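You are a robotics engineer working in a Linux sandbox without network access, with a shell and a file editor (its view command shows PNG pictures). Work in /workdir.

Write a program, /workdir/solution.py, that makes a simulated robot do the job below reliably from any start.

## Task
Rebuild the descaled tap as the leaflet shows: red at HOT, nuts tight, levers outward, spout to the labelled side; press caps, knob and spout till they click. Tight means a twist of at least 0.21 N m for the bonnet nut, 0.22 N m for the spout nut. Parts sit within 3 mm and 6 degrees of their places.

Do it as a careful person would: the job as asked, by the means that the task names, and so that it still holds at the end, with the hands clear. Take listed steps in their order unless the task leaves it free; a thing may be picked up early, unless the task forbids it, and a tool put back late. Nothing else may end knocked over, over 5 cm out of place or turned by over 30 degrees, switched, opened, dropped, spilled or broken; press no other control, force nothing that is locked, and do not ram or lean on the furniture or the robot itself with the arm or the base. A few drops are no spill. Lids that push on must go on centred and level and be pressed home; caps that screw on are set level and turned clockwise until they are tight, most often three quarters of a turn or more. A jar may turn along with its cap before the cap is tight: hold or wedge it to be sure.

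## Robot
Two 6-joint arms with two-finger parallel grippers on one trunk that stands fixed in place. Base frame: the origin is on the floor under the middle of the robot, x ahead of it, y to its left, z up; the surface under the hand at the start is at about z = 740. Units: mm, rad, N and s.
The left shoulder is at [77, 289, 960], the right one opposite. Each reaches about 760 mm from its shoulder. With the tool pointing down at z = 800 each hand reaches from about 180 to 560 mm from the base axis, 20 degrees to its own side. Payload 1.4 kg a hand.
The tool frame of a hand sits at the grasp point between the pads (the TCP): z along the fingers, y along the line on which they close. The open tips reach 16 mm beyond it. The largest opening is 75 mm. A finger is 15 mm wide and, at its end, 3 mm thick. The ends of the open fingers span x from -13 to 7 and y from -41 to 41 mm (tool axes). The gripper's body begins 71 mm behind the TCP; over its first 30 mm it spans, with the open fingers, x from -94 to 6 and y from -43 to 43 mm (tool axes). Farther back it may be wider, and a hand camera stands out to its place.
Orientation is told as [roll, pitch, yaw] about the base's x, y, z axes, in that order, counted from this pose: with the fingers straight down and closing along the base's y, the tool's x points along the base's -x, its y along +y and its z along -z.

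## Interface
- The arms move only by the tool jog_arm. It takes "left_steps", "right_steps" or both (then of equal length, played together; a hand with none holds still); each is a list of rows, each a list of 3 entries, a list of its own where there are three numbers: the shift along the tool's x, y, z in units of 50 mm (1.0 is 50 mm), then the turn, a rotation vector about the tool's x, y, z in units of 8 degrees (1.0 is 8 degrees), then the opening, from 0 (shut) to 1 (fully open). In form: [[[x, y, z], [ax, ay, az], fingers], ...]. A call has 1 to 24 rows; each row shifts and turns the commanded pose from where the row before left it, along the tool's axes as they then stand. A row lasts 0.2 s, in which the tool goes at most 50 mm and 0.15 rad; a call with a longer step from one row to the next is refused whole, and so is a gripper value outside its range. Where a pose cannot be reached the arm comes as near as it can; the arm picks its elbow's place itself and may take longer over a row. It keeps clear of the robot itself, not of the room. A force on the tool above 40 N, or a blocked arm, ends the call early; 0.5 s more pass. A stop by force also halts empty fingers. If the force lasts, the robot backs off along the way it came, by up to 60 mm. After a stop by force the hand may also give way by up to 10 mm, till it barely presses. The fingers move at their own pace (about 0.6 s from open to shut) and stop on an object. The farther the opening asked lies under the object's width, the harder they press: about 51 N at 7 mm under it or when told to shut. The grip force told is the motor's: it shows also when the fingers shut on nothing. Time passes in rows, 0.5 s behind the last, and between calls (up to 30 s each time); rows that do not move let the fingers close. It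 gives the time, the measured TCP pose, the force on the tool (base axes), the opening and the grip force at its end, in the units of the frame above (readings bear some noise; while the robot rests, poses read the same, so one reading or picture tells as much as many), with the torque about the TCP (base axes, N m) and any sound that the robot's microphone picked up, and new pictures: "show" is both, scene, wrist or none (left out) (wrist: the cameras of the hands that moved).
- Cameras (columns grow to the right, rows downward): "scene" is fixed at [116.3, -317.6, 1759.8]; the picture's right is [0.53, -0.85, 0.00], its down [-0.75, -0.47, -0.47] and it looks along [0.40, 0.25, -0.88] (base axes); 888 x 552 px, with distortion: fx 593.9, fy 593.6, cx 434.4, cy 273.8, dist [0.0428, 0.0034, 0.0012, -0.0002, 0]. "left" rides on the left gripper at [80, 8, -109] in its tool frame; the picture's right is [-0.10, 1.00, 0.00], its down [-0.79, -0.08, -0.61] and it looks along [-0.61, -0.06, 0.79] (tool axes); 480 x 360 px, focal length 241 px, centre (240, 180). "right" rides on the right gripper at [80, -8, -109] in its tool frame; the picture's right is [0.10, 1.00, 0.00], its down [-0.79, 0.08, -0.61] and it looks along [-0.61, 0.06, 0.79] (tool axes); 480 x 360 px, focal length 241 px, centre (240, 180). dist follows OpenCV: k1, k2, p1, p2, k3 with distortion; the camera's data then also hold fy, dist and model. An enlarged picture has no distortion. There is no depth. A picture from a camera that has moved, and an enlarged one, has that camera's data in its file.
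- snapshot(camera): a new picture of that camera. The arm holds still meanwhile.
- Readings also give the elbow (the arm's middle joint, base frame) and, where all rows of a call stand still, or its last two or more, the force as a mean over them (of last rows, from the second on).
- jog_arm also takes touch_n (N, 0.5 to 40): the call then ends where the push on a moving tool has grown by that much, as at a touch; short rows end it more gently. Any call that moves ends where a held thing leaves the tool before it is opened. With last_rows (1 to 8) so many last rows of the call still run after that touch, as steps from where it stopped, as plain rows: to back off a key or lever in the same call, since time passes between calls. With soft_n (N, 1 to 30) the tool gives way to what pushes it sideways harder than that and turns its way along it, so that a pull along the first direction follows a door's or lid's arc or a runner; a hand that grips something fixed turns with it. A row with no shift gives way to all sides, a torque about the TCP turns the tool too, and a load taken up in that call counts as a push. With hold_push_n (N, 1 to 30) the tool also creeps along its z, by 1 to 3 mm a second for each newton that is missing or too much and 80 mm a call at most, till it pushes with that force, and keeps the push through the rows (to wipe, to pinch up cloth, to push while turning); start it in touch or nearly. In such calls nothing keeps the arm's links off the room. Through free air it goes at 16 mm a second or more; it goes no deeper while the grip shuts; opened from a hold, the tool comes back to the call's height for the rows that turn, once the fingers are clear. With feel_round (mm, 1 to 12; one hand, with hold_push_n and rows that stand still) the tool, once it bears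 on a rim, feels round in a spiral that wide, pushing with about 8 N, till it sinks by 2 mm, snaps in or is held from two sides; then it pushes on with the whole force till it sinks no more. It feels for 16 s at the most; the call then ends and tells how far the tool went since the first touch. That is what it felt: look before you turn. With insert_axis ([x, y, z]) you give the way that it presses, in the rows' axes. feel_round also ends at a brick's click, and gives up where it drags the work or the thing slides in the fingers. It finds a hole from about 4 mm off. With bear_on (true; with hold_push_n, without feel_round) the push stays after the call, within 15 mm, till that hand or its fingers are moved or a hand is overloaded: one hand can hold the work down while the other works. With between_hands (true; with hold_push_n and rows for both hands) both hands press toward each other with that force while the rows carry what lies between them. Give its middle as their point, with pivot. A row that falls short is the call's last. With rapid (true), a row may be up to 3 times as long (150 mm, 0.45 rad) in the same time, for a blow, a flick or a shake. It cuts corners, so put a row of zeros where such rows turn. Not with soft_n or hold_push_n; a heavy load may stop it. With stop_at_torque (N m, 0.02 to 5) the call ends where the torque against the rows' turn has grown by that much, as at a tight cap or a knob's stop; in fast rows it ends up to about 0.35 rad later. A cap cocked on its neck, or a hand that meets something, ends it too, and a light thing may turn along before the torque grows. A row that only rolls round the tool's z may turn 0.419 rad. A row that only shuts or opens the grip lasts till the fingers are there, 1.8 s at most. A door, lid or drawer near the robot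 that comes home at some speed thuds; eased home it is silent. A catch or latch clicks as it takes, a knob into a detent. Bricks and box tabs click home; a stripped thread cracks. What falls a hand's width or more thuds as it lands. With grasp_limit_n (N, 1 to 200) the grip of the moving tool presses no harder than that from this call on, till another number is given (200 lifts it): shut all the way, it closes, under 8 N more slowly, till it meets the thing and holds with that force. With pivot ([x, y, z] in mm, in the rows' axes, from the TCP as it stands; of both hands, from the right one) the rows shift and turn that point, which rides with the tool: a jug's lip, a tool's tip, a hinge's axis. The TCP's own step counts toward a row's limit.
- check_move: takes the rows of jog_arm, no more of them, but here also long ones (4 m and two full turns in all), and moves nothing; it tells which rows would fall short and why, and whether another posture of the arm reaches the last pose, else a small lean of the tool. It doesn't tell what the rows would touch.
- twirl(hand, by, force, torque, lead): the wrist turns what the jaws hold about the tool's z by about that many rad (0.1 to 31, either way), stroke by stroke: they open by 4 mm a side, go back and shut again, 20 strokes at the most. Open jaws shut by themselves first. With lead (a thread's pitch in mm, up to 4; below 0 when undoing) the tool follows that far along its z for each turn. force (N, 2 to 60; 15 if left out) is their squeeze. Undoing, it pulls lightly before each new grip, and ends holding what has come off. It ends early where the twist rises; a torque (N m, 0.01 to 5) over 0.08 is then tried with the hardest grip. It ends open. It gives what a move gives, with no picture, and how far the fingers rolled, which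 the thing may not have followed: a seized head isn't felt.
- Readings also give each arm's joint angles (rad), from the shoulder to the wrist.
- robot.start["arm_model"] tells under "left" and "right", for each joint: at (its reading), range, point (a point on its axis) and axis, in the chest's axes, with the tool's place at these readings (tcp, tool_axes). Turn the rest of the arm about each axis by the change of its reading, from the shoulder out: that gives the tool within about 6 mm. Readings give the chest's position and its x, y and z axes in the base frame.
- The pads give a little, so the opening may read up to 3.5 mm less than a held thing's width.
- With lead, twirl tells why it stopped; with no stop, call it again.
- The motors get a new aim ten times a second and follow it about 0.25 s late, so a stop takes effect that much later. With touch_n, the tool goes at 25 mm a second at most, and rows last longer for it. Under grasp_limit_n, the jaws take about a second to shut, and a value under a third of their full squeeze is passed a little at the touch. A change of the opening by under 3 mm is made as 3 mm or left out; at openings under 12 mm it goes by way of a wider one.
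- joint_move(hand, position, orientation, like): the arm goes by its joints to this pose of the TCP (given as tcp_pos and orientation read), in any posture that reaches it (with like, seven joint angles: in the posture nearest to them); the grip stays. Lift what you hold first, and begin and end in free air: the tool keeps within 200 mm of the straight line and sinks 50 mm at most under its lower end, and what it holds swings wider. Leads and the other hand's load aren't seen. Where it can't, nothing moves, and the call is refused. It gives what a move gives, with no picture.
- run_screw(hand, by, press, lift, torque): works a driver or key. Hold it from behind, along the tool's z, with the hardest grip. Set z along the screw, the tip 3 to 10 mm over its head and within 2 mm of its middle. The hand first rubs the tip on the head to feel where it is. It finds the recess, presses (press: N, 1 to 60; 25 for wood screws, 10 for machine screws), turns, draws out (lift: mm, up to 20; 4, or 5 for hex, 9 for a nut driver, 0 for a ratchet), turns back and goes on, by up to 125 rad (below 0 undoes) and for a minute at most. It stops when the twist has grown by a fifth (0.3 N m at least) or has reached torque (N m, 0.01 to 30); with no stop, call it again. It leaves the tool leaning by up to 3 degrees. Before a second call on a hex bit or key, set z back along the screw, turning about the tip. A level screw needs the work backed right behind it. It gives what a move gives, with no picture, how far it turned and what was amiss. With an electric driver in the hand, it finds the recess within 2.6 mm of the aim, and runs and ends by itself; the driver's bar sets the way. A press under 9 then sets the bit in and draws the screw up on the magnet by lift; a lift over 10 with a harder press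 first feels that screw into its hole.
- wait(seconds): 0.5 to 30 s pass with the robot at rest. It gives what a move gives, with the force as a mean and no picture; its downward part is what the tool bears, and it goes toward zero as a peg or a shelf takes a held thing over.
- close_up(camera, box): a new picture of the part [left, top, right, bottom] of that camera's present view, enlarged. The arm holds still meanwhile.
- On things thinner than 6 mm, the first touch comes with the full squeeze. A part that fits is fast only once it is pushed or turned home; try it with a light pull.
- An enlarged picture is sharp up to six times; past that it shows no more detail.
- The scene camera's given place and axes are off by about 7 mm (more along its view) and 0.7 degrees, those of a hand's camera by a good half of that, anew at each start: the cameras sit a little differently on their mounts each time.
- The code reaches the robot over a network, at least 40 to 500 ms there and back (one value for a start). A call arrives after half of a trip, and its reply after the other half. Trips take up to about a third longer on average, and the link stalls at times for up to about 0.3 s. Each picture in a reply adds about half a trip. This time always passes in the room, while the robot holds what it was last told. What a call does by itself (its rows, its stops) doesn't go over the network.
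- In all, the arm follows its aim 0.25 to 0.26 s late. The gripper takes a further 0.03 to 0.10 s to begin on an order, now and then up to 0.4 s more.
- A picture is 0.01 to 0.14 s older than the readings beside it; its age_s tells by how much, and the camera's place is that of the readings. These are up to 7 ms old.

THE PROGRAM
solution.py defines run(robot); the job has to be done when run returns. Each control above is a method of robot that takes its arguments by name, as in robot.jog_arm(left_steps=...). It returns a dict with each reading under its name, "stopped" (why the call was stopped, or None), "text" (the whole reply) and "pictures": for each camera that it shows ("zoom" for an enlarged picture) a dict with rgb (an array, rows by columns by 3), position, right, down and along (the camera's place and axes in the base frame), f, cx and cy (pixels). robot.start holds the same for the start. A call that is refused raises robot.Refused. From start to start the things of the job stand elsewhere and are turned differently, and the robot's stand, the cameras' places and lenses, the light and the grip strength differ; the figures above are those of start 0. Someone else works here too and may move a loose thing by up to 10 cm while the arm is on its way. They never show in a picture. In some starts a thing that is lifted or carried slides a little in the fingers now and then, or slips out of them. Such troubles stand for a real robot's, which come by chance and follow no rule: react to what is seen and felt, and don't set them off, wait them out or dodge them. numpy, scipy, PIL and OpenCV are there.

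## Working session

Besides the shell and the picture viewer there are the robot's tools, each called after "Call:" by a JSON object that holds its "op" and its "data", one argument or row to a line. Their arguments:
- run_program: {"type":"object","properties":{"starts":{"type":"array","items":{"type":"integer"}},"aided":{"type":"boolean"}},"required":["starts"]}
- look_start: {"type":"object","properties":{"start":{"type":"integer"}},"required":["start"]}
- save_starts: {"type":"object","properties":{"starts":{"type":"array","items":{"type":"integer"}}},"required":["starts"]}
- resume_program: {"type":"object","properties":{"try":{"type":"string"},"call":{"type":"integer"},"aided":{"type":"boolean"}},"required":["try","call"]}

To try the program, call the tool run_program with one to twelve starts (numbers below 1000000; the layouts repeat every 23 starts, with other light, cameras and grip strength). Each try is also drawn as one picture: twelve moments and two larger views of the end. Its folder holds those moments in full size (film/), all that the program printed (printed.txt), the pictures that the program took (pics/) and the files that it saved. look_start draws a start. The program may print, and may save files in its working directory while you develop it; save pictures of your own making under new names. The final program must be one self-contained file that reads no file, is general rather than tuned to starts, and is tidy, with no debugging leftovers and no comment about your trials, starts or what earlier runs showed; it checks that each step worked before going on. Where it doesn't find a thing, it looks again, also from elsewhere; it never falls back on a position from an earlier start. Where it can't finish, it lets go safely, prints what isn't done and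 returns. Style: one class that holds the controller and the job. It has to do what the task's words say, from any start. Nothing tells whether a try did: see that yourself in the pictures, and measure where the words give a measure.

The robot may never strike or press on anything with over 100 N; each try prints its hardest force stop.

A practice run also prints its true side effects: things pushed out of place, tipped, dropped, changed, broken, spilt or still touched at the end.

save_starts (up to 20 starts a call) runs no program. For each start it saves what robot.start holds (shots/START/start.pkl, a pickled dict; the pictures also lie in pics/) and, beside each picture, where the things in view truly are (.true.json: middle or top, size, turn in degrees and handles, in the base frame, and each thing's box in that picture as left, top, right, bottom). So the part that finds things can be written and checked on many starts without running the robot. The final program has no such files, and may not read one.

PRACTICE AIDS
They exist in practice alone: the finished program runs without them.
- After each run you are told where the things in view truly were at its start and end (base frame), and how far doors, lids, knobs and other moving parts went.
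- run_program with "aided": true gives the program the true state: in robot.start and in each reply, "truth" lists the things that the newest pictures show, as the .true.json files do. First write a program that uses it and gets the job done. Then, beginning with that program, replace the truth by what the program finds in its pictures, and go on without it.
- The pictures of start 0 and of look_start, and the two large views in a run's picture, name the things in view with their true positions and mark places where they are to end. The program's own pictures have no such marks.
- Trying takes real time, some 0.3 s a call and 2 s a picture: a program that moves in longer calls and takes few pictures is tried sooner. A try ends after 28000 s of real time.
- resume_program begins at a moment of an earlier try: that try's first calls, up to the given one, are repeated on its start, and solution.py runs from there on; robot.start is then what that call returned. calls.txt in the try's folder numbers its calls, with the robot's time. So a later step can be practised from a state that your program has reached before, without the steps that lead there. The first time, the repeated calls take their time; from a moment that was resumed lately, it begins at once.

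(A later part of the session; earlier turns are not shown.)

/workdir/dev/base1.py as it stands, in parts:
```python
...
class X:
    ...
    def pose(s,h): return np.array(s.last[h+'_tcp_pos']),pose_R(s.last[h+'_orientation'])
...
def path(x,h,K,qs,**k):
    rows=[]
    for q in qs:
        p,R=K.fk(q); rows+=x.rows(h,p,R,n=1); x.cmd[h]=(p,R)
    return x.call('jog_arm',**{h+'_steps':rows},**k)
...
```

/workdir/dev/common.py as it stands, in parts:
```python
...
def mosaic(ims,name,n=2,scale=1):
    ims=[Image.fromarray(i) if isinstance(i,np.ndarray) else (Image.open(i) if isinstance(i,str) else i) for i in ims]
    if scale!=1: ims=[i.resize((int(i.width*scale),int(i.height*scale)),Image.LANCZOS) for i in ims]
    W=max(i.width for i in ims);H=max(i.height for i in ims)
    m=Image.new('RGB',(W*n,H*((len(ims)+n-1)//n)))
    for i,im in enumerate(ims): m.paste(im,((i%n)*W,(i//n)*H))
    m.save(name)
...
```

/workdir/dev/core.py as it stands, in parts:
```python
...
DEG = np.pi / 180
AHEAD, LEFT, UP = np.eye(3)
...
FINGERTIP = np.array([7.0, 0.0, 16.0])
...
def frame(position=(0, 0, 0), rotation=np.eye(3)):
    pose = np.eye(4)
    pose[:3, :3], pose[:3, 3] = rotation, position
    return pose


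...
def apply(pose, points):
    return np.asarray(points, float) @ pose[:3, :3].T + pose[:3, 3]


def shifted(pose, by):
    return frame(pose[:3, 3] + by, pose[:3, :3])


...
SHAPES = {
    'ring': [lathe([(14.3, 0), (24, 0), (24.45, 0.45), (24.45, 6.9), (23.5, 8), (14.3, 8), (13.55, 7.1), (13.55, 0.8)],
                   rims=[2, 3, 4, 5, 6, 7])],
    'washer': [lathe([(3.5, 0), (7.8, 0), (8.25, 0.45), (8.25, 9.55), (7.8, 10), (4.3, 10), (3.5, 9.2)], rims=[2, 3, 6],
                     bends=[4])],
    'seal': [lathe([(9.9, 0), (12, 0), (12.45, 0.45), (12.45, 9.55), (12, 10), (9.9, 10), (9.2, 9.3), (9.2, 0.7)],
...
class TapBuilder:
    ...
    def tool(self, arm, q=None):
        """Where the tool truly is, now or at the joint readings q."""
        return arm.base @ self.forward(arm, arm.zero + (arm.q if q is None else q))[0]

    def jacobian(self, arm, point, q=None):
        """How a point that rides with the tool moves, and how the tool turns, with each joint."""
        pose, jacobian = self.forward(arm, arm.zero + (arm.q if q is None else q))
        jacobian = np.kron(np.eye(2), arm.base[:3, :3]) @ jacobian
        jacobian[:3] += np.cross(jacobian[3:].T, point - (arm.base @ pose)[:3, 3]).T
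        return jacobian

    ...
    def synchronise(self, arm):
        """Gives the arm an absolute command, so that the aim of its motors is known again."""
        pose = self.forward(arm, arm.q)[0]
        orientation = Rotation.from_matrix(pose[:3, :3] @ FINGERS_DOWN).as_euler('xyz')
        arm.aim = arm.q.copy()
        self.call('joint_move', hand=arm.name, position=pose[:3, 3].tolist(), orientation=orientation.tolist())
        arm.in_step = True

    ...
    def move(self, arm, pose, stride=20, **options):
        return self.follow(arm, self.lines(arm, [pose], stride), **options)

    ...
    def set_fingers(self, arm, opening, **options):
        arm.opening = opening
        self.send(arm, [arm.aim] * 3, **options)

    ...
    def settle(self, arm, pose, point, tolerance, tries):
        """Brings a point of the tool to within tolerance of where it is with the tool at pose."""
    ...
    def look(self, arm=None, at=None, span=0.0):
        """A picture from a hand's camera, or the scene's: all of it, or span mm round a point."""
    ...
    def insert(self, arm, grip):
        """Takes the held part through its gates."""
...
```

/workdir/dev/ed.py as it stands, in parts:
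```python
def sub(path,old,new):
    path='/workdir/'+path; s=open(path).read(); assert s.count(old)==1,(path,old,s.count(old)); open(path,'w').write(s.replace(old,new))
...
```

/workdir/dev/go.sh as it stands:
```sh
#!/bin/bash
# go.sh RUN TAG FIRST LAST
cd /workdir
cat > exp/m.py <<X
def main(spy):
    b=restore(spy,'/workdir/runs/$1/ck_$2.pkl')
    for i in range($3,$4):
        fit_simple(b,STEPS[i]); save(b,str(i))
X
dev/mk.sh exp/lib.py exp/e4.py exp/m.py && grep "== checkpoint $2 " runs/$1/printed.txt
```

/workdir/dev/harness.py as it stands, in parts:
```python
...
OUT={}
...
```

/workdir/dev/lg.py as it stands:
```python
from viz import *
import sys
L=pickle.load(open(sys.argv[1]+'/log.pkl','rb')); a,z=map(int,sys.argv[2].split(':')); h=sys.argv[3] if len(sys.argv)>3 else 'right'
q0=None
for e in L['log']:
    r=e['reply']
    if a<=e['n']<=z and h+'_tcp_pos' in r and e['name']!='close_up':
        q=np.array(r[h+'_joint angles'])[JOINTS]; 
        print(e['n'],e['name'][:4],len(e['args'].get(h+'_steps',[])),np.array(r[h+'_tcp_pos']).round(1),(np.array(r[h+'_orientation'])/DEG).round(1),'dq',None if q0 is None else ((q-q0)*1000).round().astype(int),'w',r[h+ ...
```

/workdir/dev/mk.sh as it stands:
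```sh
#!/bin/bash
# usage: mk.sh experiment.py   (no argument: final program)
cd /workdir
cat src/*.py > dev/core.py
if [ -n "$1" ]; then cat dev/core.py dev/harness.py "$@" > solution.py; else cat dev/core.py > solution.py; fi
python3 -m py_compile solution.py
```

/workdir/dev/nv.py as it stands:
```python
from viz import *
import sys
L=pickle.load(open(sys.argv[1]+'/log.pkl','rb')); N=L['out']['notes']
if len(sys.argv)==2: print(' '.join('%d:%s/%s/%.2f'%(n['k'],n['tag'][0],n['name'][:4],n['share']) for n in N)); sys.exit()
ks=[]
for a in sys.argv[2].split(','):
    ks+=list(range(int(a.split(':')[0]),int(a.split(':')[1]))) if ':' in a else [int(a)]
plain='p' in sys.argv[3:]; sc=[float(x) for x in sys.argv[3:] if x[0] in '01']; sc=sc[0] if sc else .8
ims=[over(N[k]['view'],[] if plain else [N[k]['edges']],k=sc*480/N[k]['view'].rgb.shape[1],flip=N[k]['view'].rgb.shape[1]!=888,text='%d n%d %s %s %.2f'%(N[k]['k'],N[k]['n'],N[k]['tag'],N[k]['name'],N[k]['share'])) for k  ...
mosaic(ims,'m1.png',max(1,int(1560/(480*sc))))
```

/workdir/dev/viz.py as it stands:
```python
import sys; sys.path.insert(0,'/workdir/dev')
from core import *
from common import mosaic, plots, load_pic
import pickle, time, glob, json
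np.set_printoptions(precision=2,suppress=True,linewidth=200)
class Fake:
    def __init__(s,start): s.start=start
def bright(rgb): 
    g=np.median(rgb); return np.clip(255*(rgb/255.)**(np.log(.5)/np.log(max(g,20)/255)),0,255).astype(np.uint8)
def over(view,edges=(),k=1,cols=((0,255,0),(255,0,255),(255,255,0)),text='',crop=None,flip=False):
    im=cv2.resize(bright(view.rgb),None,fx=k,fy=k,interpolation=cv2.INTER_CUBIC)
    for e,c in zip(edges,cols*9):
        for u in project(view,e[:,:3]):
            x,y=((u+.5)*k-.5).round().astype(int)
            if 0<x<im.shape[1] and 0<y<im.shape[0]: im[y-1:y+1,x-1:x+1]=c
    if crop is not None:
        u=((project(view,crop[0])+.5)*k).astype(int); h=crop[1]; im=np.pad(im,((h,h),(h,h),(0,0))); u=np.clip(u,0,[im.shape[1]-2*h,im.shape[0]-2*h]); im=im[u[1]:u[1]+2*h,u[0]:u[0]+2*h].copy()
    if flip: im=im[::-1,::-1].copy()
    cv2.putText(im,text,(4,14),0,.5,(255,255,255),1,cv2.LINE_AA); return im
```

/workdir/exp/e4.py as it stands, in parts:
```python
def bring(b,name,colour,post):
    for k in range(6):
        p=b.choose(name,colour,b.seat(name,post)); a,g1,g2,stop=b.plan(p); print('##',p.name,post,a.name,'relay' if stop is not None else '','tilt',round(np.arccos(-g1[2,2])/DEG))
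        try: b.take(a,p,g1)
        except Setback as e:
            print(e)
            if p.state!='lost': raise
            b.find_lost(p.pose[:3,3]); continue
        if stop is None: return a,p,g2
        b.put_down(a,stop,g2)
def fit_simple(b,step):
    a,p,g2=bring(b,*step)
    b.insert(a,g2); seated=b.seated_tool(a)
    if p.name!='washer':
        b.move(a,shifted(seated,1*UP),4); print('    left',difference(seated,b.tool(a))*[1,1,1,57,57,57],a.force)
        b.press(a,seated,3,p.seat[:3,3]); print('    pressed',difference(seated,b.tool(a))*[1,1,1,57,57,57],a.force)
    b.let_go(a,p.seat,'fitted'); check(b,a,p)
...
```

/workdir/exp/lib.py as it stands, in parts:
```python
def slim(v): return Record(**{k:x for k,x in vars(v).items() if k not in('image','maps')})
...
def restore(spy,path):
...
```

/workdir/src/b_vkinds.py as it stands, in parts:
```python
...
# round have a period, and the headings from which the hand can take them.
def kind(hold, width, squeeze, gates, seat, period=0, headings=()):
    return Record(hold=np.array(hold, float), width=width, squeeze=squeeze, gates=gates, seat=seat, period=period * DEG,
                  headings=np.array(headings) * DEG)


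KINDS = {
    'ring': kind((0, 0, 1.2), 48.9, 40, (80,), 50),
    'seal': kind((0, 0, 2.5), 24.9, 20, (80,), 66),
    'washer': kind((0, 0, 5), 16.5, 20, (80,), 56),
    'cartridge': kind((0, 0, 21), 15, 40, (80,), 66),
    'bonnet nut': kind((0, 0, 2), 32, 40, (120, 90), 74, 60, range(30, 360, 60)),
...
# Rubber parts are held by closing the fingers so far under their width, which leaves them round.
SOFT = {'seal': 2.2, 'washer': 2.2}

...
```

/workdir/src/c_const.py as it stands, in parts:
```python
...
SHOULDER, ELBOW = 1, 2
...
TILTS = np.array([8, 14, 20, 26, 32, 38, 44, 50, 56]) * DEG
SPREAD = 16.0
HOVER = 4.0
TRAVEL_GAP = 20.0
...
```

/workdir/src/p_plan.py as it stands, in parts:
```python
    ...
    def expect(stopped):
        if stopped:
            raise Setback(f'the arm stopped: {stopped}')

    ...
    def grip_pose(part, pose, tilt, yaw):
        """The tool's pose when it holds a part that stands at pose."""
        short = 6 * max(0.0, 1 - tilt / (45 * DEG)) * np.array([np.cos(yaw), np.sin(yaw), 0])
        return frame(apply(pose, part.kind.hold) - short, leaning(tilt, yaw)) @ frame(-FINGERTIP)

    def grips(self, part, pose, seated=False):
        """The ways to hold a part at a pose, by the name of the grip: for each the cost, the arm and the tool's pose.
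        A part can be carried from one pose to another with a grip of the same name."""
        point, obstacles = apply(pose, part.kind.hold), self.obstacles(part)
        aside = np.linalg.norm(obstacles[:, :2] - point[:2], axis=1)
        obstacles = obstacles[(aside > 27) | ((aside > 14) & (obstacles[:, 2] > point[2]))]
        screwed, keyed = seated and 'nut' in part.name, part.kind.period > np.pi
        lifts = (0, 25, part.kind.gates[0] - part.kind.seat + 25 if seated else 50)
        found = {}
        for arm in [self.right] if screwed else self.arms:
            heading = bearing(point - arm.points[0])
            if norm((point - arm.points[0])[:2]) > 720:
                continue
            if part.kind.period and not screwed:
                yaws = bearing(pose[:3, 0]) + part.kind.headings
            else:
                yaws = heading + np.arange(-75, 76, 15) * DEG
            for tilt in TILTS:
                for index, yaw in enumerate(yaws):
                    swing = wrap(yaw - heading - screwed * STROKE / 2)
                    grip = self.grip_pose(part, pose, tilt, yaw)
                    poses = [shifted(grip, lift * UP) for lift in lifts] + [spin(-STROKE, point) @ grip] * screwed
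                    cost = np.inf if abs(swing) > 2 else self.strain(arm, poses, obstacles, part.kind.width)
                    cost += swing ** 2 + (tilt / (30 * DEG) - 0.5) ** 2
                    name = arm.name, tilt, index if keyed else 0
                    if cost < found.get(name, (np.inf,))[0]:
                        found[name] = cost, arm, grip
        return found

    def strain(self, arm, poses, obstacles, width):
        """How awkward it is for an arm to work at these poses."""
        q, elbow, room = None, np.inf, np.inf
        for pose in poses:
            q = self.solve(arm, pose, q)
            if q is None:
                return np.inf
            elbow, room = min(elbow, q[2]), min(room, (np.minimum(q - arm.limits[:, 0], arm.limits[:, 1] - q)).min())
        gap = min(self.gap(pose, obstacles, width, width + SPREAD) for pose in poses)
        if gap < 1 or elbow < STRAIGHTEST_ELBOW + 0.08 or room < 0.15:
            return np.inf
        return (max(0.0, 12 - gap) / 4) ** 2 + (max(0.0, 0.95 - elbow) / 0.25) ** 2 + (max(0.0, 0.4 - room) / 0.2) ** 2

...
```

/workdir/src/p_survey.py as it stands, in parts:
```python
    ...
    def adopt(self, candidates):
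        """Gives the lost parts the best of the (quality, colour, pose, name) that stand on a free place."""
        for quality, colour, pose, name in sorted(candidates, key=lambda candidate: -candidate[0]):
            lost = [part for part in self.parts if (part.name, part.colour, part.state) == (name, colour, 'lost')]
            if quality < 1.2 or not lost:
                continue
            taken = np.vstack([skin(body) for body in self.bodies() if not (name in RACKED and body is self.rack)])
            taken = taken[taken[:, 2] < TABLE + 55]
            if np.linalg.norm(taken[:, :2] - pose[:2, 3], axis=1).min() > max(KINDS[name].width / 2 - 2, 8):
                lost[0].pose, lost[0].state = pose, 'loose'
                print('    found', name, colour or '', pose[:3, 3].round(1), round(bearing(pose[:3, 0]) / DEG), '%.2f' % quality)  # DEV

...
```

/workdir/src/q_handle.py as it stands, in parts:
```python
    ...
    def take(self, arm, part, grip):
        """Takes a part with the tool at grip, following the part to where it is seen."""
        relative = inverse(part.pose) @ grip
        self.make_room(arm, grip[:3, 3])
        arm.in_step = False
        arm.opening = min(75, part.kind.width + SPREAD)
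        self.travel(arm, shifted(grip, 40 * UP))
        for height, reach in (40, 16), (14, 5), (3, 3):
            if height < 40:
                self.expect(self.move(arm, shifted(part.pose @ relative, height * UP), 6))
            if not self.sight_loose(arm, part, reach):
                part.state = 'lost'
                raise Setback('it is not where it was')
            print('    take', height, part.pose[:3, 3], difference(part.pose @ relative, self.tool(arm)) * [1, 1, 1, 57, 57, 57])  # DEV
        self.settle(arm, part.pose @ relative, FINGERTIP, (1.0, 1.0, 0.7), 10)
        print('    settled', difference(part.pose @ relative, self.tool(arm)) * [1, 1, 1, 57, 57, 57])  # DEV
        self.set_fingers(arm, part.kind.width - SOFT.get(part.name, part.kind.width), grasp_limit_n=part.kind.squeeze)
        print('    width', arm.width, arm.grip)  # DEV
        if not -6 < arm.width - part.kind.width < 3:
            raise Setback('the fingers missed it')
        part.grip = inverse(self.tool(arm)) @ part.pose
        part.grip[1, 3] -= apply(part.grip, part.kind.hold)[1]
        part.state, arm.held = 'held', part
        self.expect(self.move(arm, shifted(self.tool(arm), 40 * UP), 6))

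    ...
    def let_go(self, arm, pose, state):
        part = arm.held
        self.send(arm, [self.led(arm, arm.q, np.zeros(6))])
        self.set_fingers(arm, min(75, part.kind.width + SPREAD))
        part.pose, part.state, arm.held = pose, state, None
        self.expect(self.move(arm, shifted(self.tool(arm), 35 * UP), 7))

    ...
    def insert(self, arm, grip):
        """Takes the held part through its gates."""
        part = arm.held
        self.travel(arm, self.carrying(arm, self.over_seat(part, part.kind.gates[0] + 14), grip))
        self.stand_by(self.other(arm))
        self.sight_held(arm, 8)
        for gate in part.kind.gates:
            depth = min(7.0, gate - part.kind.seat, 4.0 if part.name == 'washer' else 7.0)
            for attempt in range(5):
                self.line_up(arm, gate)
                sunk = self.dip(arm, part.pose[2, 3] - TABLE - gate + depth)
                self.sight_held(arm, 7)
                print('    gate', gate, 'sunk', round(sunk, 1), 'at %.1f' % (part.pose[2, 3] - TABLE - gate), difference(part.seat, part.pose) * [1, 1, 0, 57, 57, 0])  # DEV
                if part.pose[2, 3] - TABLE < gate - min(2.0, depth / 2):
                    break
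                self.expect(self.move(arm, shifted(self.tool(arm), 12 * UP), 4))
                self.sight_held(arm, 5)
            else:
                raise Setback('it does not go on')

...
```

Call:
{"op": "resume_program", "data": {
  "try": "017_start4",
  "call": 224
}}

```text
start 4: the program ran to its end; ended at 557 s after 19 calls; force stops 0; side effects: none; picture: runs/019_start4/film.png
truly, at the start (base frame, mm): trim ring middle [406.0, -224.0, 744.0], turned -99.0 degrees; trim ring middle [378.0, -322.0, 744.0], turned -89.0 degrees; trim ring middle [421.0, -468.0, 744.0], turned -68.0 degrees; seat washer middle [407.0, 106.0, 745.0], turned -110.0 degrees; red cartridge middle [585.0, 220.0, 791.0], turned -90.0 degrees; valve bell middle [456.0, -318.0, 761.0], turned -94.0 degrees; tap lever middle [654.0, -234.0, 746.0], turned -107.0 degrees; seat washer middle [395.0, 159.0, 745.0], turned -57.0 degrees; blue cartridge middle [585.0, 275.0, 791.0], turned -90.0 degrees; valve bell middle [466.0, -394.0, 761.0], turned -99.0 degrees; tap lever middle [647.0, -447.0, 746.0], turned -127.0 degrees; spout seal middle [421.0, 46.0, 745.0], turned -59.0 degrees; lift rod middle [585.0, 165.0, 785.0], turned -90.0 degrees; bonnet nut middle [490.0, 169.0, 747.0], turned -106.0 degrees; red index cap middle [553.0, -404.0, 746.0], turned -92.0 degrees; bonnet nut middle [437.0, 271.0, 747.0], turned -120.0 degrees
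truly, at the end (base frame, mm): 
## seal 0 right  tilt 20
    take 40 [417.2   41.08 741.33] [-0.8  -1.25 40.9   0.15 -0.25 -0.23]
    take 14 [416.13  41.75 741.61] [ 1.4   1.07 15.45  0.25 -0.36 -0.05]
    take 3 [416.3   42.12 742.09] [ 1.48  1.19  5.11  0.22 -0.23 -0.02]
    settled [-0.46  0.03 -0.23  0.2   0.58 -0.07]
    width 22.6 1.1
    held cam [-0.42 -0.02 -0.31] grip change [ -4.2   -2.27 -10.12  -0.24  -0.15  -0.  ] 0.40
Traceback (most recent call last):
  File "solution.py", line 1413, in run
    try: main(spy)
         ~~~~^^^^^
  File "solution.py", line 1468, in main
    fit_simple(b,STEPS[i]); save(b,str(i))
    ~~~~~~~~~~^^^^^^^^^^^^
  File "solution.py", line 1453, in fit_simple
    b.insert(a,g2); seated=b.seated_tool(a)
    ~~~~~~~~^^^^^^
  File "solution.py", line 1351, in insert
    self.sight_held(arm, 8)
    ~~~~~~~~~~~~~~~^^^^^^^^
  File "solution.py", line 1259, in sight_held
    raise Setback('it cannot be seen in the hand')
<run_path>.Setback: it cannot be seen in the hand
calls 243 sim t 556.2 real 29 cpu 7
```

```bash
cd /workdir && python3 dev/nv.py runs/019_start4 0:7 0.8
```

```text
(no output)
```

View /workdir/m1.png

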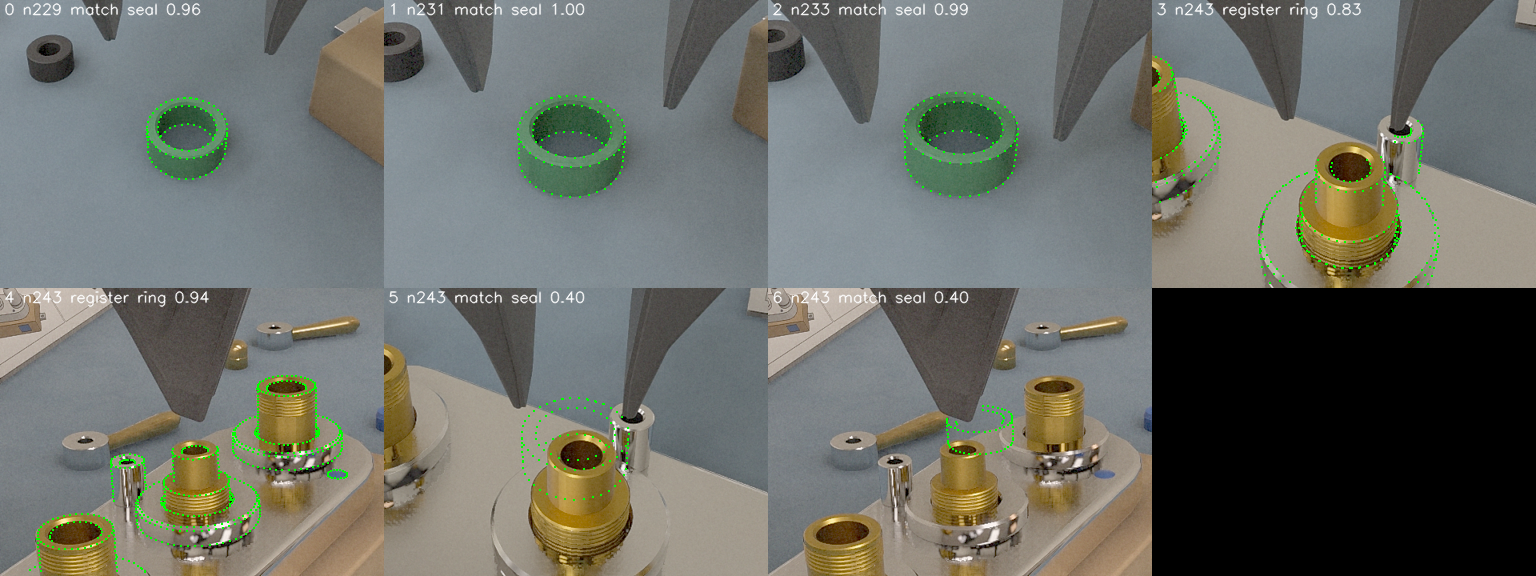

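```bash
cd /workdir && python3 dev/lg.py runs/019_start4 233:243 | cut -c1-170; cat > exp/m.py <<'E'
def main(spy):
    b=restore(spy,'/workdir/runs/017_start4/ck_2.pkl'); a=b.right; a.in_step=False; a.opening=40.9; OUT['v']=[]
    T=b.tool(a); at=apply(T,FINGERTIP)
    b.synchronise(a)
    for w in (21.5,19.5,17,13):
        b.set_fingers(a,w,grasp_limit_n=20); w0=a.width,a.grip
        OUT['v'].append(('%.1f'%w,slim(b.look(a,at,60))))
        b.move(a,shifted(T,12*UP),4); print(w,w0,a.width,a.grip)
        OUT['v'].append(('%.1f up'%w,slim(b.look(a,at+12*UP,60))))
        b.move(a,shifted(T,2*UP),4); b.settle(a,T,FINGERTIP,(1,1,.7),6); b.set_fingers(a,40)
E
dev/mk.sh exp/lib.py exp/e4.py exp/m.py; cat > dev/vv.py <<'E'
from viz import *
import sys
V=pickle.load(open(sys.argv[1]+'/log.pkl','rb'))['out']['v']; k=float(sys.argv[2]) if len(sys.argv)>2 else .8
if len(sys.argv)>3: V=[V[int(i)] for i in sys.argv[3].split(',')]
mosaic([over(v[1],[],k=k*480/v[1].rgb.shape[1],flip=v[1].rgb.shape[1]!=888,text='%d %s'%(i,v[0])) for i,v in enumerate(V)],'m1.png',int(1560/(480*k)))
E
```

```text
234 jog_ 5 [417.5  58.8 772. ] [ -1.5 -23.9  44.7] dq None w 40.3 0.0 F [-1 -1 -1] Tz -0.01
235 jog_ 5 [415.1  59.2 767.8] [ -0.9 -23.5  44.7] dq [  0   9   0  -2 -12   0] w 40.3 0.0 F [-2 -1  0] Tz 0.01
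236 jog_ 3 [415.1  59.7 768.1] [ -0.8 -23.5  44.7] dq [ 2  0 -2  0  0  0] w 22.6 1.1 F [-1 -1 -1] Tz 0.03
237 jog_ 8 [413.8  57.5 804.8] [ -0.9 -23.3  44.8] dq [ -2 -72 -28 105   0  -2] w 22.6 0.9 F [ 0  0 -2] Tz -0.01
238 jog_ 16 [516.2 -92.7 861.1] [ -1.  -23.3  24.7] dq [-363  -79  -90  169   -4  -12] w 22.2 0.0 F [ 0 -1  1] Tz -0.02
239 jog_ 0 [516.3 -92.7 860.9] [ -1.  -23.4  24.7] dq [ 0  0  0 -2  0  0] w 22.2 0.0 F [0 0 1] Tz 0.02
240 jog_ 0 [516.1 -92.7 860. ] [ -1.  -23.3  24.7] dq [0 0 1 0 0 0] w 22.2 0.0 F [0 0 1] Tz 0.0
241 jog_ 0 [515.7 -92.9 859.4] [ -1.  -23.2  24.7] dq [0 2 2 0 0 0] w 22.2 0.1 F [-1  0  1] Tz 0.03
```

```bash
cd /workdir && ls runs/019_start4/film; python3 -c "
import sys; sys.path.insert(0,'dev')
from common import *
import glob
F=sorted(glob.glob('runs/019_start4/film/*.png')); print(F); mosaic(F[-4:],'m1.png',2,.85)"
```

```text
00_513s.png
01_513s.png
02_513s.png
03_541s.png
04_541s.png
05_541s.png
06_541s.png
07_541s.png
08_541s.png
09_557s.png
10_557s.png
11_557s.png
['runs/019_start4/film/00_513s.png', 'runs/019_start4/film/01_513s.png', 'runs/019_start4/film/02_513s.png', 'runs/019_start4/film/03_541s.png', 'runs/019_start4/film/04_541s.png', 'runs/019_start4/film/05_541s.png', 'runs/019_start4/film/06_541s.png', 'runs/019_start4/film/07_541s.png', 'runs/019_start4/film/08_541s.png', 'runs/019_start4/film/09_557s.png', 'runs/019_start4/film/10_557s.png', 'runs/019_start4/film/11_557s.png']
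```

View /workdir/m1.png

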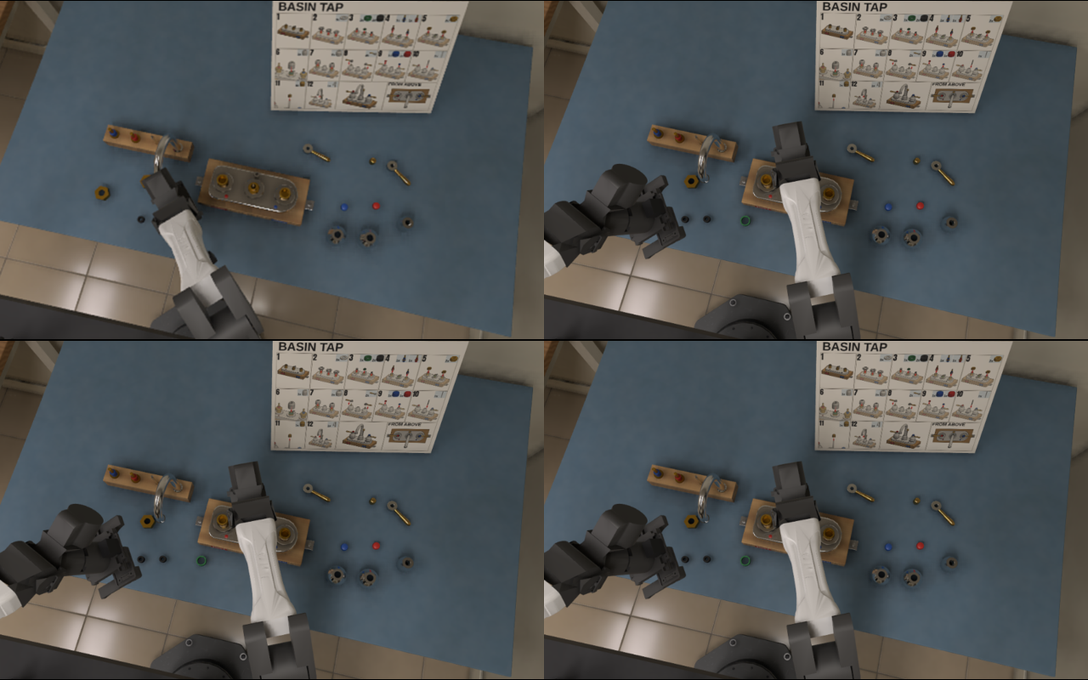

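Call:
{"op": "resume_program", "data": {
  "try": "019_start4",
  "call": 235
}}

```text
start 4: the program ran to its end; ended at 600 s after 39 calls; force stops 0; side effects: none; picture: runs/020_start4/film.png
truly, at the start (base frame, mm): trim ring middle [406.0, -224.0, 744.0], turned -99.0 degrees; trim ring middle [378.0, -322.0, 744.0], turned -89.0 degrees; trim ring middle [421.0, -468.0, 744.0], turned -68.0 degrees; seat washer middle [407.0, 106.0, 745.0], turned -110.0 degrees; red cartridge middle [585.0, 220.0, 791.0], turned -90.0 degrees; valve bell middle [456.0, -318.0, 761.0], turned -94.0 degrees; tap lever middle [654.0, -234.0, 746.0], turned -107.0 degrees; seat washer middle [395.0, 159.0, 745.0], turned -57.0 degrees; blue cartridge middle [585.0, 275.0, 791.0], turned -90.0 degrees; valve bell middle [466.0, -394.0, 761.0], turned -99.0 degrees; tap lever middle [647.0, -447.0, 746.0], turned -127.0 degrees; spout seal middle [421.0, 46.0, 745.0], turned -59.0 degrees; lift rod middle [585.0, 165.0, 785.0], turned -90.0 degrees; bonnet nut middle [490.0, 169.0, 747.0], turned -106.0 degrees; red index cap middle [553.0, -404.0, 746.0], turned -92.0 degrees; bonnet nut middle [437.0, 271.0, 747.0], turned -120.0 degrees
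truly, at the end (base frame, mm): trim ring middle [519.0, -101.0, 794.0], turned -101.0 degrees; trim ring middle [519.0, -24.0, 794.0], turned -54.0 degrees; trim ring middle [520.0, -176.0, 794.0], turned -29.0 degrees; seat washer middle [407.0, 106.0, 745.0], turned -110.0 degrees; red cartridge middle [585.0, 220.0, 791.0], turned -90.0 degrees; valve bell middle [456.0, -318.0, 761.0], turned -94.0 degrees; tap lever middle [654.0, -234.0, 746.0], turned -107.0 degrees; seat washer middle [395.0, 159.0, 745.0], turned -57.0 degrees; blue cartridge middle [585.0, 275.0, 791.0], turned -90.0 degrees; valve bell middle [466.0, -394.0, 761.0], turned -99.0 degrees; tap lever middle [647.0, -447.0, 746.0], turned -127.0 degrees; spout seal middle [416.0, 43.0, 745.0], turned -62.0 degrees; lift rod middle [585.0, 165.0, 785.0], turned -90.0 degrees; bonnet nut middle [490.0, 169.0, 747.0], turned -106.0 degrees; red index cap middle [553.0, -404.0, 746.0], turned -92.0 degrees; bonnet nut middle [437.0, 271.0, 747.0], turned -120.0 degrees
21.5 (21.5, 1.5) 21.5 1.4
19.5 (19.6, 1.9) 19.6 1.1
17 (16.6, 3.4) 16.6 3.5
13 (14.4, 7.0) 14.4 7.5
calls 263 sim t 599.5 real 54 cpu 1
```

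```bash
cd /workdir && python3 dev/vv.py runs/020_start4 0.8; python3 dev/lg.py runs/020_start4 225:263 | cut -c1-150 | head -30
```

```text
225 join 0 [414.9  59.7 767.6] [ -0.8 -23.5  44.7] dq None w 40.3 0.0 F [0 0 0] Tz 0.0
226 jog_ 3 [415.1  59.6 767.7] [ -0.8 -23.5  44.7] dq [0 0 0 0 0 0] w 21.5 1.5 F [0 0 0] Tz 0.0
228 jog_ 4 [415.5  58.2 779.2] [ -0.9 -23.5  44.7] dq [ -4 -23  -5  28   1  -2] w 21.5 1.4 F [ 1  1 -2] Tz -0.02
230 jog_ 4 [416.6  62.4 773.4] [ -0.8 -24.2  44.8] dq [  5  14   2 -28  -1   2] w 21.5 0.1 F [-1 -1  4] Tz 0.01
231 jog_ 5 [418.5  61.6 775.2] [ -1.3 -24.5  45.1] dq [-1 -4 -2  0  7 -6] w 21.5 0.0 F [0 0 0] Tz 0.0
232 jog_ 5 [417.2  63.3 775.3] [ -1.2 -24.5  45. ] dq [ 3  2 -2  2  0  6] w 21.5 0.2 F [0 0 1] Tz 0.03
233 jog_ 5 [417.6  62.5 774.8] [ -1.4 -24.4  45. ] dq [0 0 0 1 3 0] w 21.5 0.1 F [1 1 0] Tz -0.01
234 jog_ 5 [418.1  60.8 774.5] [ -1.5 -24.2  44.9] dq [-2  0  2  0  2 -2] w 21.5 0.1 F [1 0 1] Tz 0.03
235 jog_ 6 [418.8  60.5 773.6] [ -1.2 -24.2  44.6] dq [-3  4 -4  0 -7  2] w 21.5 0.0 F [-1  0  0] Tz 0.0
236 jog_ 6 [418.   60.7 773.7] [ -0.9 -24.1  44.6] dq [ 0  0 -1  4 -4  0] w 21.5 1.2 F [1 0 2] Tz -0.02
237 jog_ 3 [418.1  60.7 773.8] [ -0.9 -24.1  44.6] dq [-2  0  1  0  0  0] w 40.3 0.1 F [ 1  1 -1] Tz 0.02
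238 jog_ 3 [418.1  60.4 773.7] [ -0.9 -24.   44.6] dq [0 0 0 0 0 0] w 19.6 1.9 F [0 1 1] Tz 0.0
240 jog_ 3 [413.8  59.1 778.6] [ -0.9 -23.2  44.8] dq [  5 -13  -1  29  -1   0] w 19.6 1.1 F [ 1  1 -2] Tz -0.03
242 jog_ 4 [414.2  57.1 771.4] [ -0.9 -23.4  44.6] dq [ -3   7  19 -29   1   1] w 20.0 1.5 F [-1 -1  3] Tz 0.0
243 jog_ 5 [415.4  59.  768.7] [ -0.8 -23.8  44.6] dq [  0   7  -2 -14  -1   0] w 19.6 1.5 F [2 2 0] Tz 0.02
244 jog_ 5 [414.6  59.6 768.7] [ -0.9 -23.7  44.7] dq [3 0 0 2 1 0] w 19.6 1.6 F [ 1  2 -1] Tz 0.01
245 jog_ 5 [415.1  58.7 769. ] [ -1.2 -23.7  44.9] dq [-1  0  0  0  4 -5] w 19.6 1.9 F [1 0 0] Tz -0.03
246 jog_ 5 [416.3  58.3 767.9] [ -1.  -23.8  44.6] dq [-2  2  0 -4  0  4] w 19.6 1.7 F [-1  0 -1] Tz 0.0
247 jog_ 3 [416.4  58.4 768.1] [ -1.1 -23.8  44.5] dq [0 0 0 0 0 0] w 39.6 0.1 F [ 0  0 -1] Tz -0.03
248 jog_ 3 [416.6  58.5 768.2] [ -1.1 -23.9  44.5] dq [0 0 0 0 0 0] w 16.6 3.4 F [-1 -1  0] Tz 0.01
250 jog_ 4 [415.1  58.5 779.8] [ -0.9 -23.8  44.7] dq [  0 -26  -4  30  -4   0] w 16.6 3.5 F [ 0  0 -1] Tz -0.01
252 jog_ 4 [415.5  58.3 769.7] [ -0.9 -23.6  44.6] dq [  0  24   0 -21   0   0] w 16.6 3.9 F [-3 -2  1] Tz -0.01
253 jog_ 5 [415.6  59.6 767.1] [ -0.7 -23.7  44.4] dq [ 0  6  0 -7 -3  3] w 16.6 3.2 F [1 1 0] Tz -0.02
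254 jog_ 3 [415.4  59.9 767.2] [ -0.7 -23.7  44.5] dq [2 0 0 0 2 0] w 39.6 0.1 F [2 1 0] Tz 0.01
255 jog_ 3 [415.4  59.8 767.3] [ -0.7 -23.7  44.5] dq [-2  0  0  0  0  0] w 14.4 7.0 F [1 0 0] Tz 0.0
257 jog_ 5 [412.6  56.1 777.2] [ -0.7 -22.9  44.5] dq [  0 -25  -1  40  -2  -2] w 14.4 7.5 F [ 0  0 -1] Tz -0.03
259 jog_ 4 [416.7  60.9 771.9] [ -0.8 -24.2  44.5] dq [  2  16  -2 -37   2   0] w 14.4 7.0 F [-2 -2  1] Tz -0.04
260 jog_ 6 [414.8  58.6 765.9] [ -0.9 -23.3  45.1] dq [-2 12  0  4 -2 -8] w 14.4 7.4 F [1 1 0] Tz -0.03
261 jog_ 5 [413.2  57.3 767.4] [ -0.8 -23.2  44.9] dq [ 0 -9 10  0  0  1] w 14.4 7.2 F [ 2  1 -1] Tz -0.02
262 jog_ 5 [414.3  58.6 767.9] [ -0.9 -23.6  45. ] dq [ 2  0  0 -9  0  0] w 14.4 7.7 F [ 1  0 -1] Tz 0.01
```

View /workdir/m1.png

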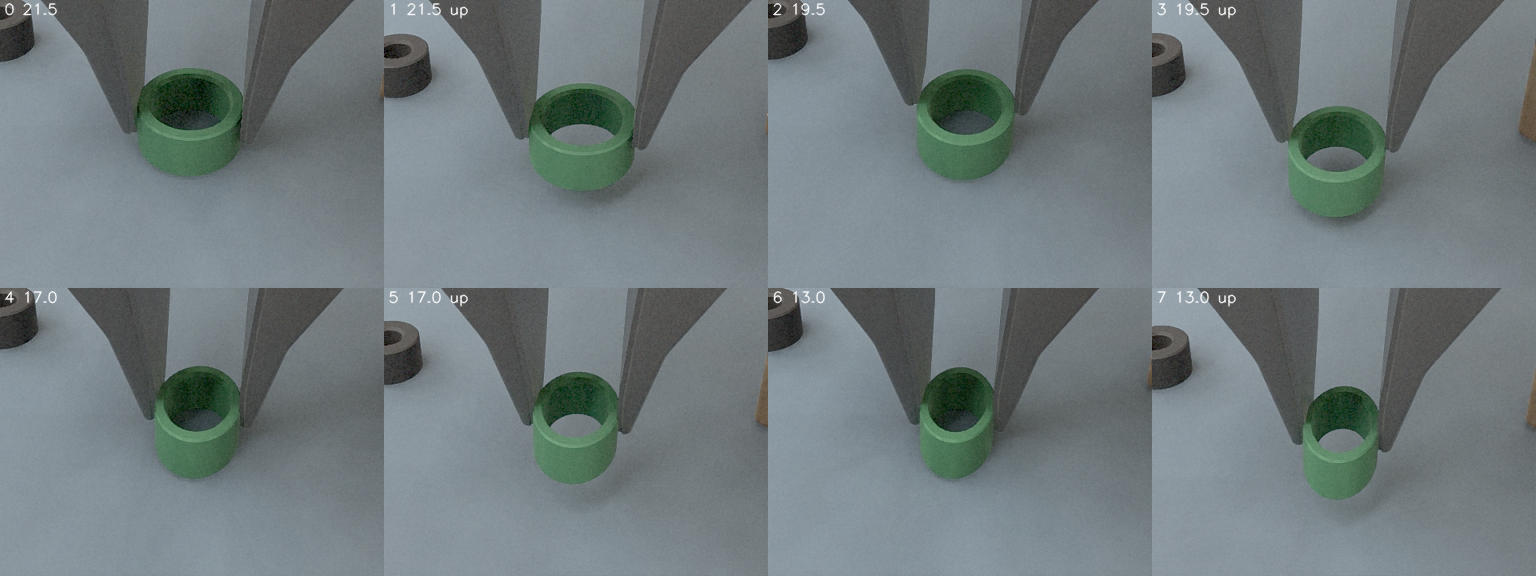

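```bash
cd /workdir && cat > /tmp/e.py <<'E'
import sys; sys.path.insert(0,'/workdir/dev')
from ed import *
sub('src/b_vkinds.py','''def kind(hold, width, squeeze, gates, seat, period=0, headings=()):
    return Record(hold=np.array(hold, float), width=width, squeeze=squeeze, gates=gates, seat=seat, period=period * DEG,
                  headings=np.array(headings) * DEG)
''','''def kind(hold, width, squeeze, gates, seat, period=0, headings=(), aside=0.0, spread=16.0, entry=7.0):
    return Record(hold=np.array(hold, float), width=width, squeeze=squeeze, gates=gates, seat=seat, period=period * DEG,
                  headings=np.array(headings) * DEG, aside=aside, opening=min(75.0, width + spread), entry=entry)
''')
sub('src/b_vkinds.py',"kind((0, 0, 2.5), 24.9, 20, (80,), 66)","kind((0, 0, 5), 5.5, 20, (80,), 66, aside=9.5, spread=10, entry=4)")
sub('src/b_vkinds.py',"kind((0, 0, 5), 16.5, 20, (80,), 56)","kind((0, 0, 4.5), 16.5, 20, (80,), 56, entry=4)")
sub('src/b_vkinds.py',"SOFT = {'seal': 2.2, 'washer': 2.2}","SOFT = {'washer': 3.0}")
sub('src/p_plan.py',"@ frame(-FINGERTIP)","@ frame(part.kind.aside * LEFT - FINGERTIP)")
sub('src/p_plan.py',"self.strain(arm, poses, obstacles, part.kind.width)","self.strain(arm, poses, obstacles, part.kind)")
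sub('src/p_plan.py',"def strain(self, arm, poses, obstacles, width):","def strain(self, arm, poses, obstacles, kind):")
sub('src/p_plan.py',"obstacles, width, width + SPREAD)","obstacles, kind.width, kind.opening)")
sub('src/c_const.py',"SPREAD = 16.0\n","")
sub('src/q_handle.py',"arm.opening = min(75, part.kind.width + SPREAD)","arm.opening = part.kind.opening")
sub('src/q_handle.py',"self.set_fingers(arm, min(75, part.kind.width + SPREAD))","self.set_fingers(arm, part.kind.opening)")
sub('src/q_handle.py',"part.grip[1, 3] -= apply(part.grip, part.kind.hold)[1]","part.grip[1, 3] -= apply(part.grip, part.kind.hold)[1] + part.kind.aside")
sub('src/q_handle.py',"depth = min(7.0, gate - part.kind.seat, 4.0 if part.name == 'washer' else 7.0)","depth = min(part.kind.entry, gate - part.kind.seat)")
sub('src/q_handle.py','''        for height, reach in (40, 16), (14, 5), (3, 3):
            if height < 40:
                self.expect(self.move(arm, shifted(part.pose @ relative, height * UP), 6))
''','''        for height, reach in (40, 16), (14, 5), (8 if part.kind.aside else 3, 3):
            if height < 40:
                self.expect(self.move(arm, shifted(part.pose @ relative, height * UP), 6))
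''')
sub('src/q_handle.py','''        self.settle(arm, part.pose @ relative, FINGERTIP, (1.0, 1.0, 0.7), 10)
''','''        if part.kind.aside:
            height, dip = (self.tool(arm) - part.pose @ relative)[2, 3], self.jacobian(arm, part.pose[:3, 3])[:3, SHOULDER]
            self.settle(arm, shifted(part.pose @ relative, height * dip / dip[2]), FINGERTIP, (0.6, 0.6, 2.0), 8)
            self.dip(arm, (self.tool(arm) - part.pose @ relative)[2, 3])
        self.settle(arm, part.pose @ relative, FINGERTIP, (1.0, 1.0, 0.7), 10)
''')
sub('src/p_survey.py',"max(KINDS[name].width / 2 - 2, 8)","max(SHAPES[name][0].high[0] / 1.16 - 2, 8)")
sub('exp/e4.py',"if p.name!='washer':\n        b.move","if p.name not in('washer','seal'):\n        b.move")
sub('exp/e4.py',"        if stop is None: return","        OUT.setdefault('v',[]).append((p.name,slim(b.look(a,apply(b.tool(a),FINGERTIP),70))))\n        if stop is None: return")
E
python3 /tmp/e.py; dev/go.sh 017_start4 2 3 8
```

```text
== checkpoint 2 call 125 t 512.6
```

Call:
{"op": "resume_program", "data": {
  "try": "017_start4",
  "call": 224
}}

```text
start 4: the program ran to its end; ended at 724 s after 143 calls; force stops 0; side effects: tap seal is still touched; picture: runs/021_start4/film.png
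truly, at the start (base frame, mm): trim ring middle [406.0, -224.0, 744.0], turned -99.0 degrees; trim ring middle [378.0, -322.0, 744.0], turned -89.0 degrees; trim ring middle [421.0, -468.0, 744.0], turned -68.0 degrees; seat washer middle [407.0, 106.0, 745.0], turned -110.0 degrees; red cartridge middle [585.0, 220.0, 791.0], turned -90.0 degrees; valve bell middle [456.0, -318.0, 761.0], turned -94.0 degrees; tap lever middle [654.0, -234.0, 746.0], turned -107.0 degrees; seat washer middle [395.0, 159.0, 745.0], turned -57.0 degrees; blue cartridge middle [585.0, 275.0, 791.0], turned -90.0 degrees; valve bell middle [466.0, -394.0, 761.0], turned -99.0 degrees; tap lever middle [647.0, -447.0, 746.0], turned -127.0 degrees; spout seal middle [421.0, 46.0, 745.0], turned -59.0 degrees; lift rod middle [585.0, 165.0, 785.0], turned -90.0 degrees; bonnet nut middle [490.0, 169.0, 747.0], turned -106.0 degrees; red index cap middle [553.0, -404.0, 746.0], turned -92.0 degrees; bonnet nut middle [437.0, 271.0, 747.0], turned -120.0 degrees
truly, at the end (base frame, mm): trim ring middle [519.0, -101.0, 794.0], turned -101.0 degrees; trim ring middle [519.0, -24.0, 794.0], turned -54.0 degrees; trim ring middle [520.0, -176.0, 794.0], turned -29.0 degrees; seat washer middle [407.0, 106.0, 745.0], turned -110.0 degrees; red cartridge middle [585.0, 220.0, 791.0], turned -90.0 degrees; valve bell middle [456.0, -318.0, 761.0], turned -94.0 degrees; tap lever middle [654.0, -234.0, 746.0], turned -107.0 degrees; seat washer middle [395.0, 159.0, 745.0], turned -57.0 degrees; blue cartridge middle [585.0, 275.0, 791.0], turned -90.0 degrees; valve bell middle [466.0, -394.0, 761.0], turned -99.0 degrees; tap lever middle [647.0, -447.0, 746.0], turned -127.0 degrees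; spout seal middle [517.0, -104.0, 830.0], turned -74.0 degrees; lift rod middle [585.0, 165.0, 785.0], turned -90.0 degrees; bonnet nut middle [490.0, 169.0, 747.0], turned -106.0 degrees; red index cap middle [553.0, -404.0, 746.0], turned -92.0 degrees; blue index cap middle [533.0, -327.0, 746.0], turned -83.0 degrees
p lead 43 left 7.4 [-3.1 -1.6  6.4]
      dip lead 51 left 6.1 [-6.2 -3.1  5.6]
    held cam [ 0.92 -1.42  0.54] grip change [-0.16  0.13  0.36 -0.09 -0.31 -0.  ] 0.80
    gate 80 sunk 7.5 at 1.2 [-0.15  1.19  0.   -1.41 -0.04 -0.  ]
    held cam [-0.35 -1.2  -3.31] grip change [ 0.16 -0.27 -0.05 -0.03  0.28 -0.  ] 0.79
    line_up 80 h 5.0 [ 4.92  1.58 -0.    1.91 -0.91  0.28]
    held cam [-0.73  0.35 -1.84] grip change [-0.18  0.3  -0.11 -0.01  0.12  0.  ] 0.79
    line_up 80 h 6.4 [ 1.24 -1.96 -0.    0.66  0.38  0.12]
    held cam [-0.06 -1.36 -1.69] grip change [ 0.35 -0.37 -0.2  -0.54 -0.12 -0.  ] 0.81
    line_up 80 h 7.0 [-0.66  2.13 -0.    2.62  0.93  0.1 ]
    held cam [ 0.01 -0.93 -2.09] grip change [-0.41  0.26  0.21  0.73  0.67  0.  ] 0.75
    line_up 80 h 5.7 [ 0.86 -0.65 -0.    1.47 -0.32  0.06]
    held cam [-0.06 -0.96 -1.84] grip change [-0.06  0.05 -0.03  0.27  0.39  0.  ] 0.73
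    line_up 80 h 5.8 [ 0.33 -0.34 -0.    1.44 -0.53  0.18]
      dip lead 27 left 7.5 [-1.7 -2.6  4.4]
      dip lead 34 left 6.7 [-3.  -0.2  3.5]
      dip lead 41 left 6.5 [-3.9 -1.1  4.3]
      dip lead 48 left 5.6 [-4.5 -1.7  5.5]
    held cam [0.26 0.   0.42] grip change [ 0.28 -0.54  0.35 -0.6  -0.91 -0.  ] 0.79
    gate 80 sunk 7.1 at 1.3 [ 0.62  0.71  0.   -2.48  0.04 -0.  ]
    held cam [-0.42 -0.29 -3.2 ] grip change [-0.07  0.18 -0.04 -0.12 -0.11 -0.  ] 0.77
    line_up 80 h 3.3 [ 4.44  1.66 -0.    3.02 -0.84  0.37]
    held cam [-0.14 -0.27 -1.77] grip change [-0.2   0.06 -0.01 -0.36  0.08 -0.  ] 0.77
    line_up 80 h 6.2 [ 0.49  0.19 -0.    1.3   0.5  -0.12]
      dip lead 27 left 8.5 [-3.4 -1.6  1.5]
      dip lead 36 left 7.7 [-4.8 -0.8  3.5]
      dip lead 43 left 7.6 [-1.6 -1.7  6.7]
      dip lead 51 left 5.9 [-3.  -0.8  7.9]
    held cam [ 0.82 -0.92  0.69] grip change [ 0.27 -0.36 -0.02 -0.66 -0.39 -0.  ] 0.83
    gate 80 sunk 7.5 at 1.1 [ 0.37  0.02  0.   -2.33 -0.5  -0.  ]
    held cam [-0.2  -0.67 -3.82] grip change [-0.34  0.37  0.15  0.61  0.36  0.  ] 0.75
Traceback (most recent call last):
  File "solution.py", line 1416, in run
    try: main(spy)
         ~~~~^^^^^
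  File "solution.py", line 1472, in main
    fit_simple(b,STEPS[i]); save(b,str(i))
    ~~~~~~~~~~^^^^^^^^^^^^
  File "solution.py", line 1457, in fit_simple
    b.insert(a,g2); seated=b.seated_tool(a)
    ~~~~~~~~^^^^^^
  File "solution.py", line 1367, in insert
    raise Setback('it does not go on')
<run_path>.Setback: it does not go on
calls 367 sim t 722.6 real 193 cpu 20
```

```bash
cd /workdir && head -24 runs/021_start4/printed.txt | cut -c1-120; python3 dev/nv.py runs/021_start4 | cut -c1-700; python3 dev/nv.py runs/021_start4 2,5,6,13,14,17,18,21,22 1.05
```

```text
## seal 0 right  tilt 20
    take 40 [416.98  41.34 741.99] [-0.53 -1.25 41.37  0.06 -0.37  0.21]
    take 14 [416.42  41.87 741.81] [ 1.49  0.99 16.42  0.3  -0.4   0.07]
    take 8 [416.06  42.54 741.71] [ 1.36  1.03  9.3   0.29 -0.32  0.1 ]
      dip lead 27 left 3.8 [-0.9 -0.3  1. ]
      dip lead 31 left -5.3 [-1.7 -2.1  0.8]
    settled [ 0.55 -0.25  0.5  -0.06  0.09  0.16]
    width 1.5 22.7
    held cam [ 0.03 -0.8  -0.81] grip change [ 0.35 -1.68  1.71 -0.08  1.8   0.  ] 0.64
    line_up 80 h 13.0 [-0.7   5.06 -8.99  0.35 -1.73  0.26]
    held cam [-1.04 -0.35 -1.85] grip change [ 0.23  0.85 -0.81  1.03  0.73  0.  ] 0.79
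    line_up 80 h 1.1 [-0.2  -2.91 -0.   -2.97 -1.55  0.16]
    held cam [-0.32 -0.09 -1.74] grip change [-2.07  2.18  0.56  2.22  1.22  0.  ] 0.72
    line_up 80 h 3.0 [ 1.62 -2.09 -0.   -2.77 -2.29  0.26]
    held cam [ 0.24 -1.18 -1.63] grip change [ 0.13  0.44 -0.08  1.84  0.2   0.  ] 0.86
    line_up 80 h 4.3 [-0.25  0.51 -0.   -2.6  -0.09  0.19]
    held cam [ 0.35 -0.98 -1.76] grip change [-0.13  0.33  0.    0.96  0.26 -0.  ] 0.78
    line_up 80 h 5.4 [ 0.25 -0.33 -0.   -1.   -0.03  0.15]
      dip lead 27 left 7.9 [-1.9 -2.2  3.5]
      dip lead 35 left 7.7 [-3.8 -2.7  4.5]
      dip lead 43 left 6.3 [-0.7  0.2  6.7]
      dip lead 49 left 6.2 [-3.  -0.9  5.1]
    held cam [ 0.43 -1.07  0.57] grip change [ 0.56 -0.38 -0.07 -0.66 -0.72 -0.  ] 0.81
    gate 80 sunk 6.8 at 0.8 [ 0.5   0.52  0.   -0.12 -0.13 -0.  ]
0:m/seal/0.99 1:m/seal/1.00 2:m/seal/1.00 3:r/ring/0.88 4:r/ring/0.93 5:m/seal/0.64 6:m/seal/0.64 7:r/ring/0.78 8:r/ring/0.91 9:m/seal/0.79 10:m/seal/0.79 11:r/ring/0.86 12:r/ring/0.93 13:m/seal/0.72 14:m/seal/0.72 15:r/ring/0.84 16:r/ring/0.92 17:m/seal/0.86 18:m/seal/0.86 19:r/ring/0.83 20:r/ring/0.93 21:m/seal/0.78 22:m/seal/0.78 23:r/ring/0.81 24:r/ring/0.93 25:m/seal/0.81 26:m/seal/0.81 27:r/ring/0.80 28:r/ring/0.91 29:m/seal/0.83 30:m/seal/0.83 31:r/ring/0.80 32:r/ring/0.95 33:m/seal/0.77 34:m/seal/0.77 35:r/ring/0.80 36:r/ring/0.93 37:m/seal/0.81 38:m/seal/0.81 39:r/ring/0.83 40:r/ring/0.93 41:m/seal/0.86 42:m/seal/0.86 43:r/ring/0.84 44:r/ring/0.93 45:m/seal/0.79 46:m/seal/0.79 47:r/
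```

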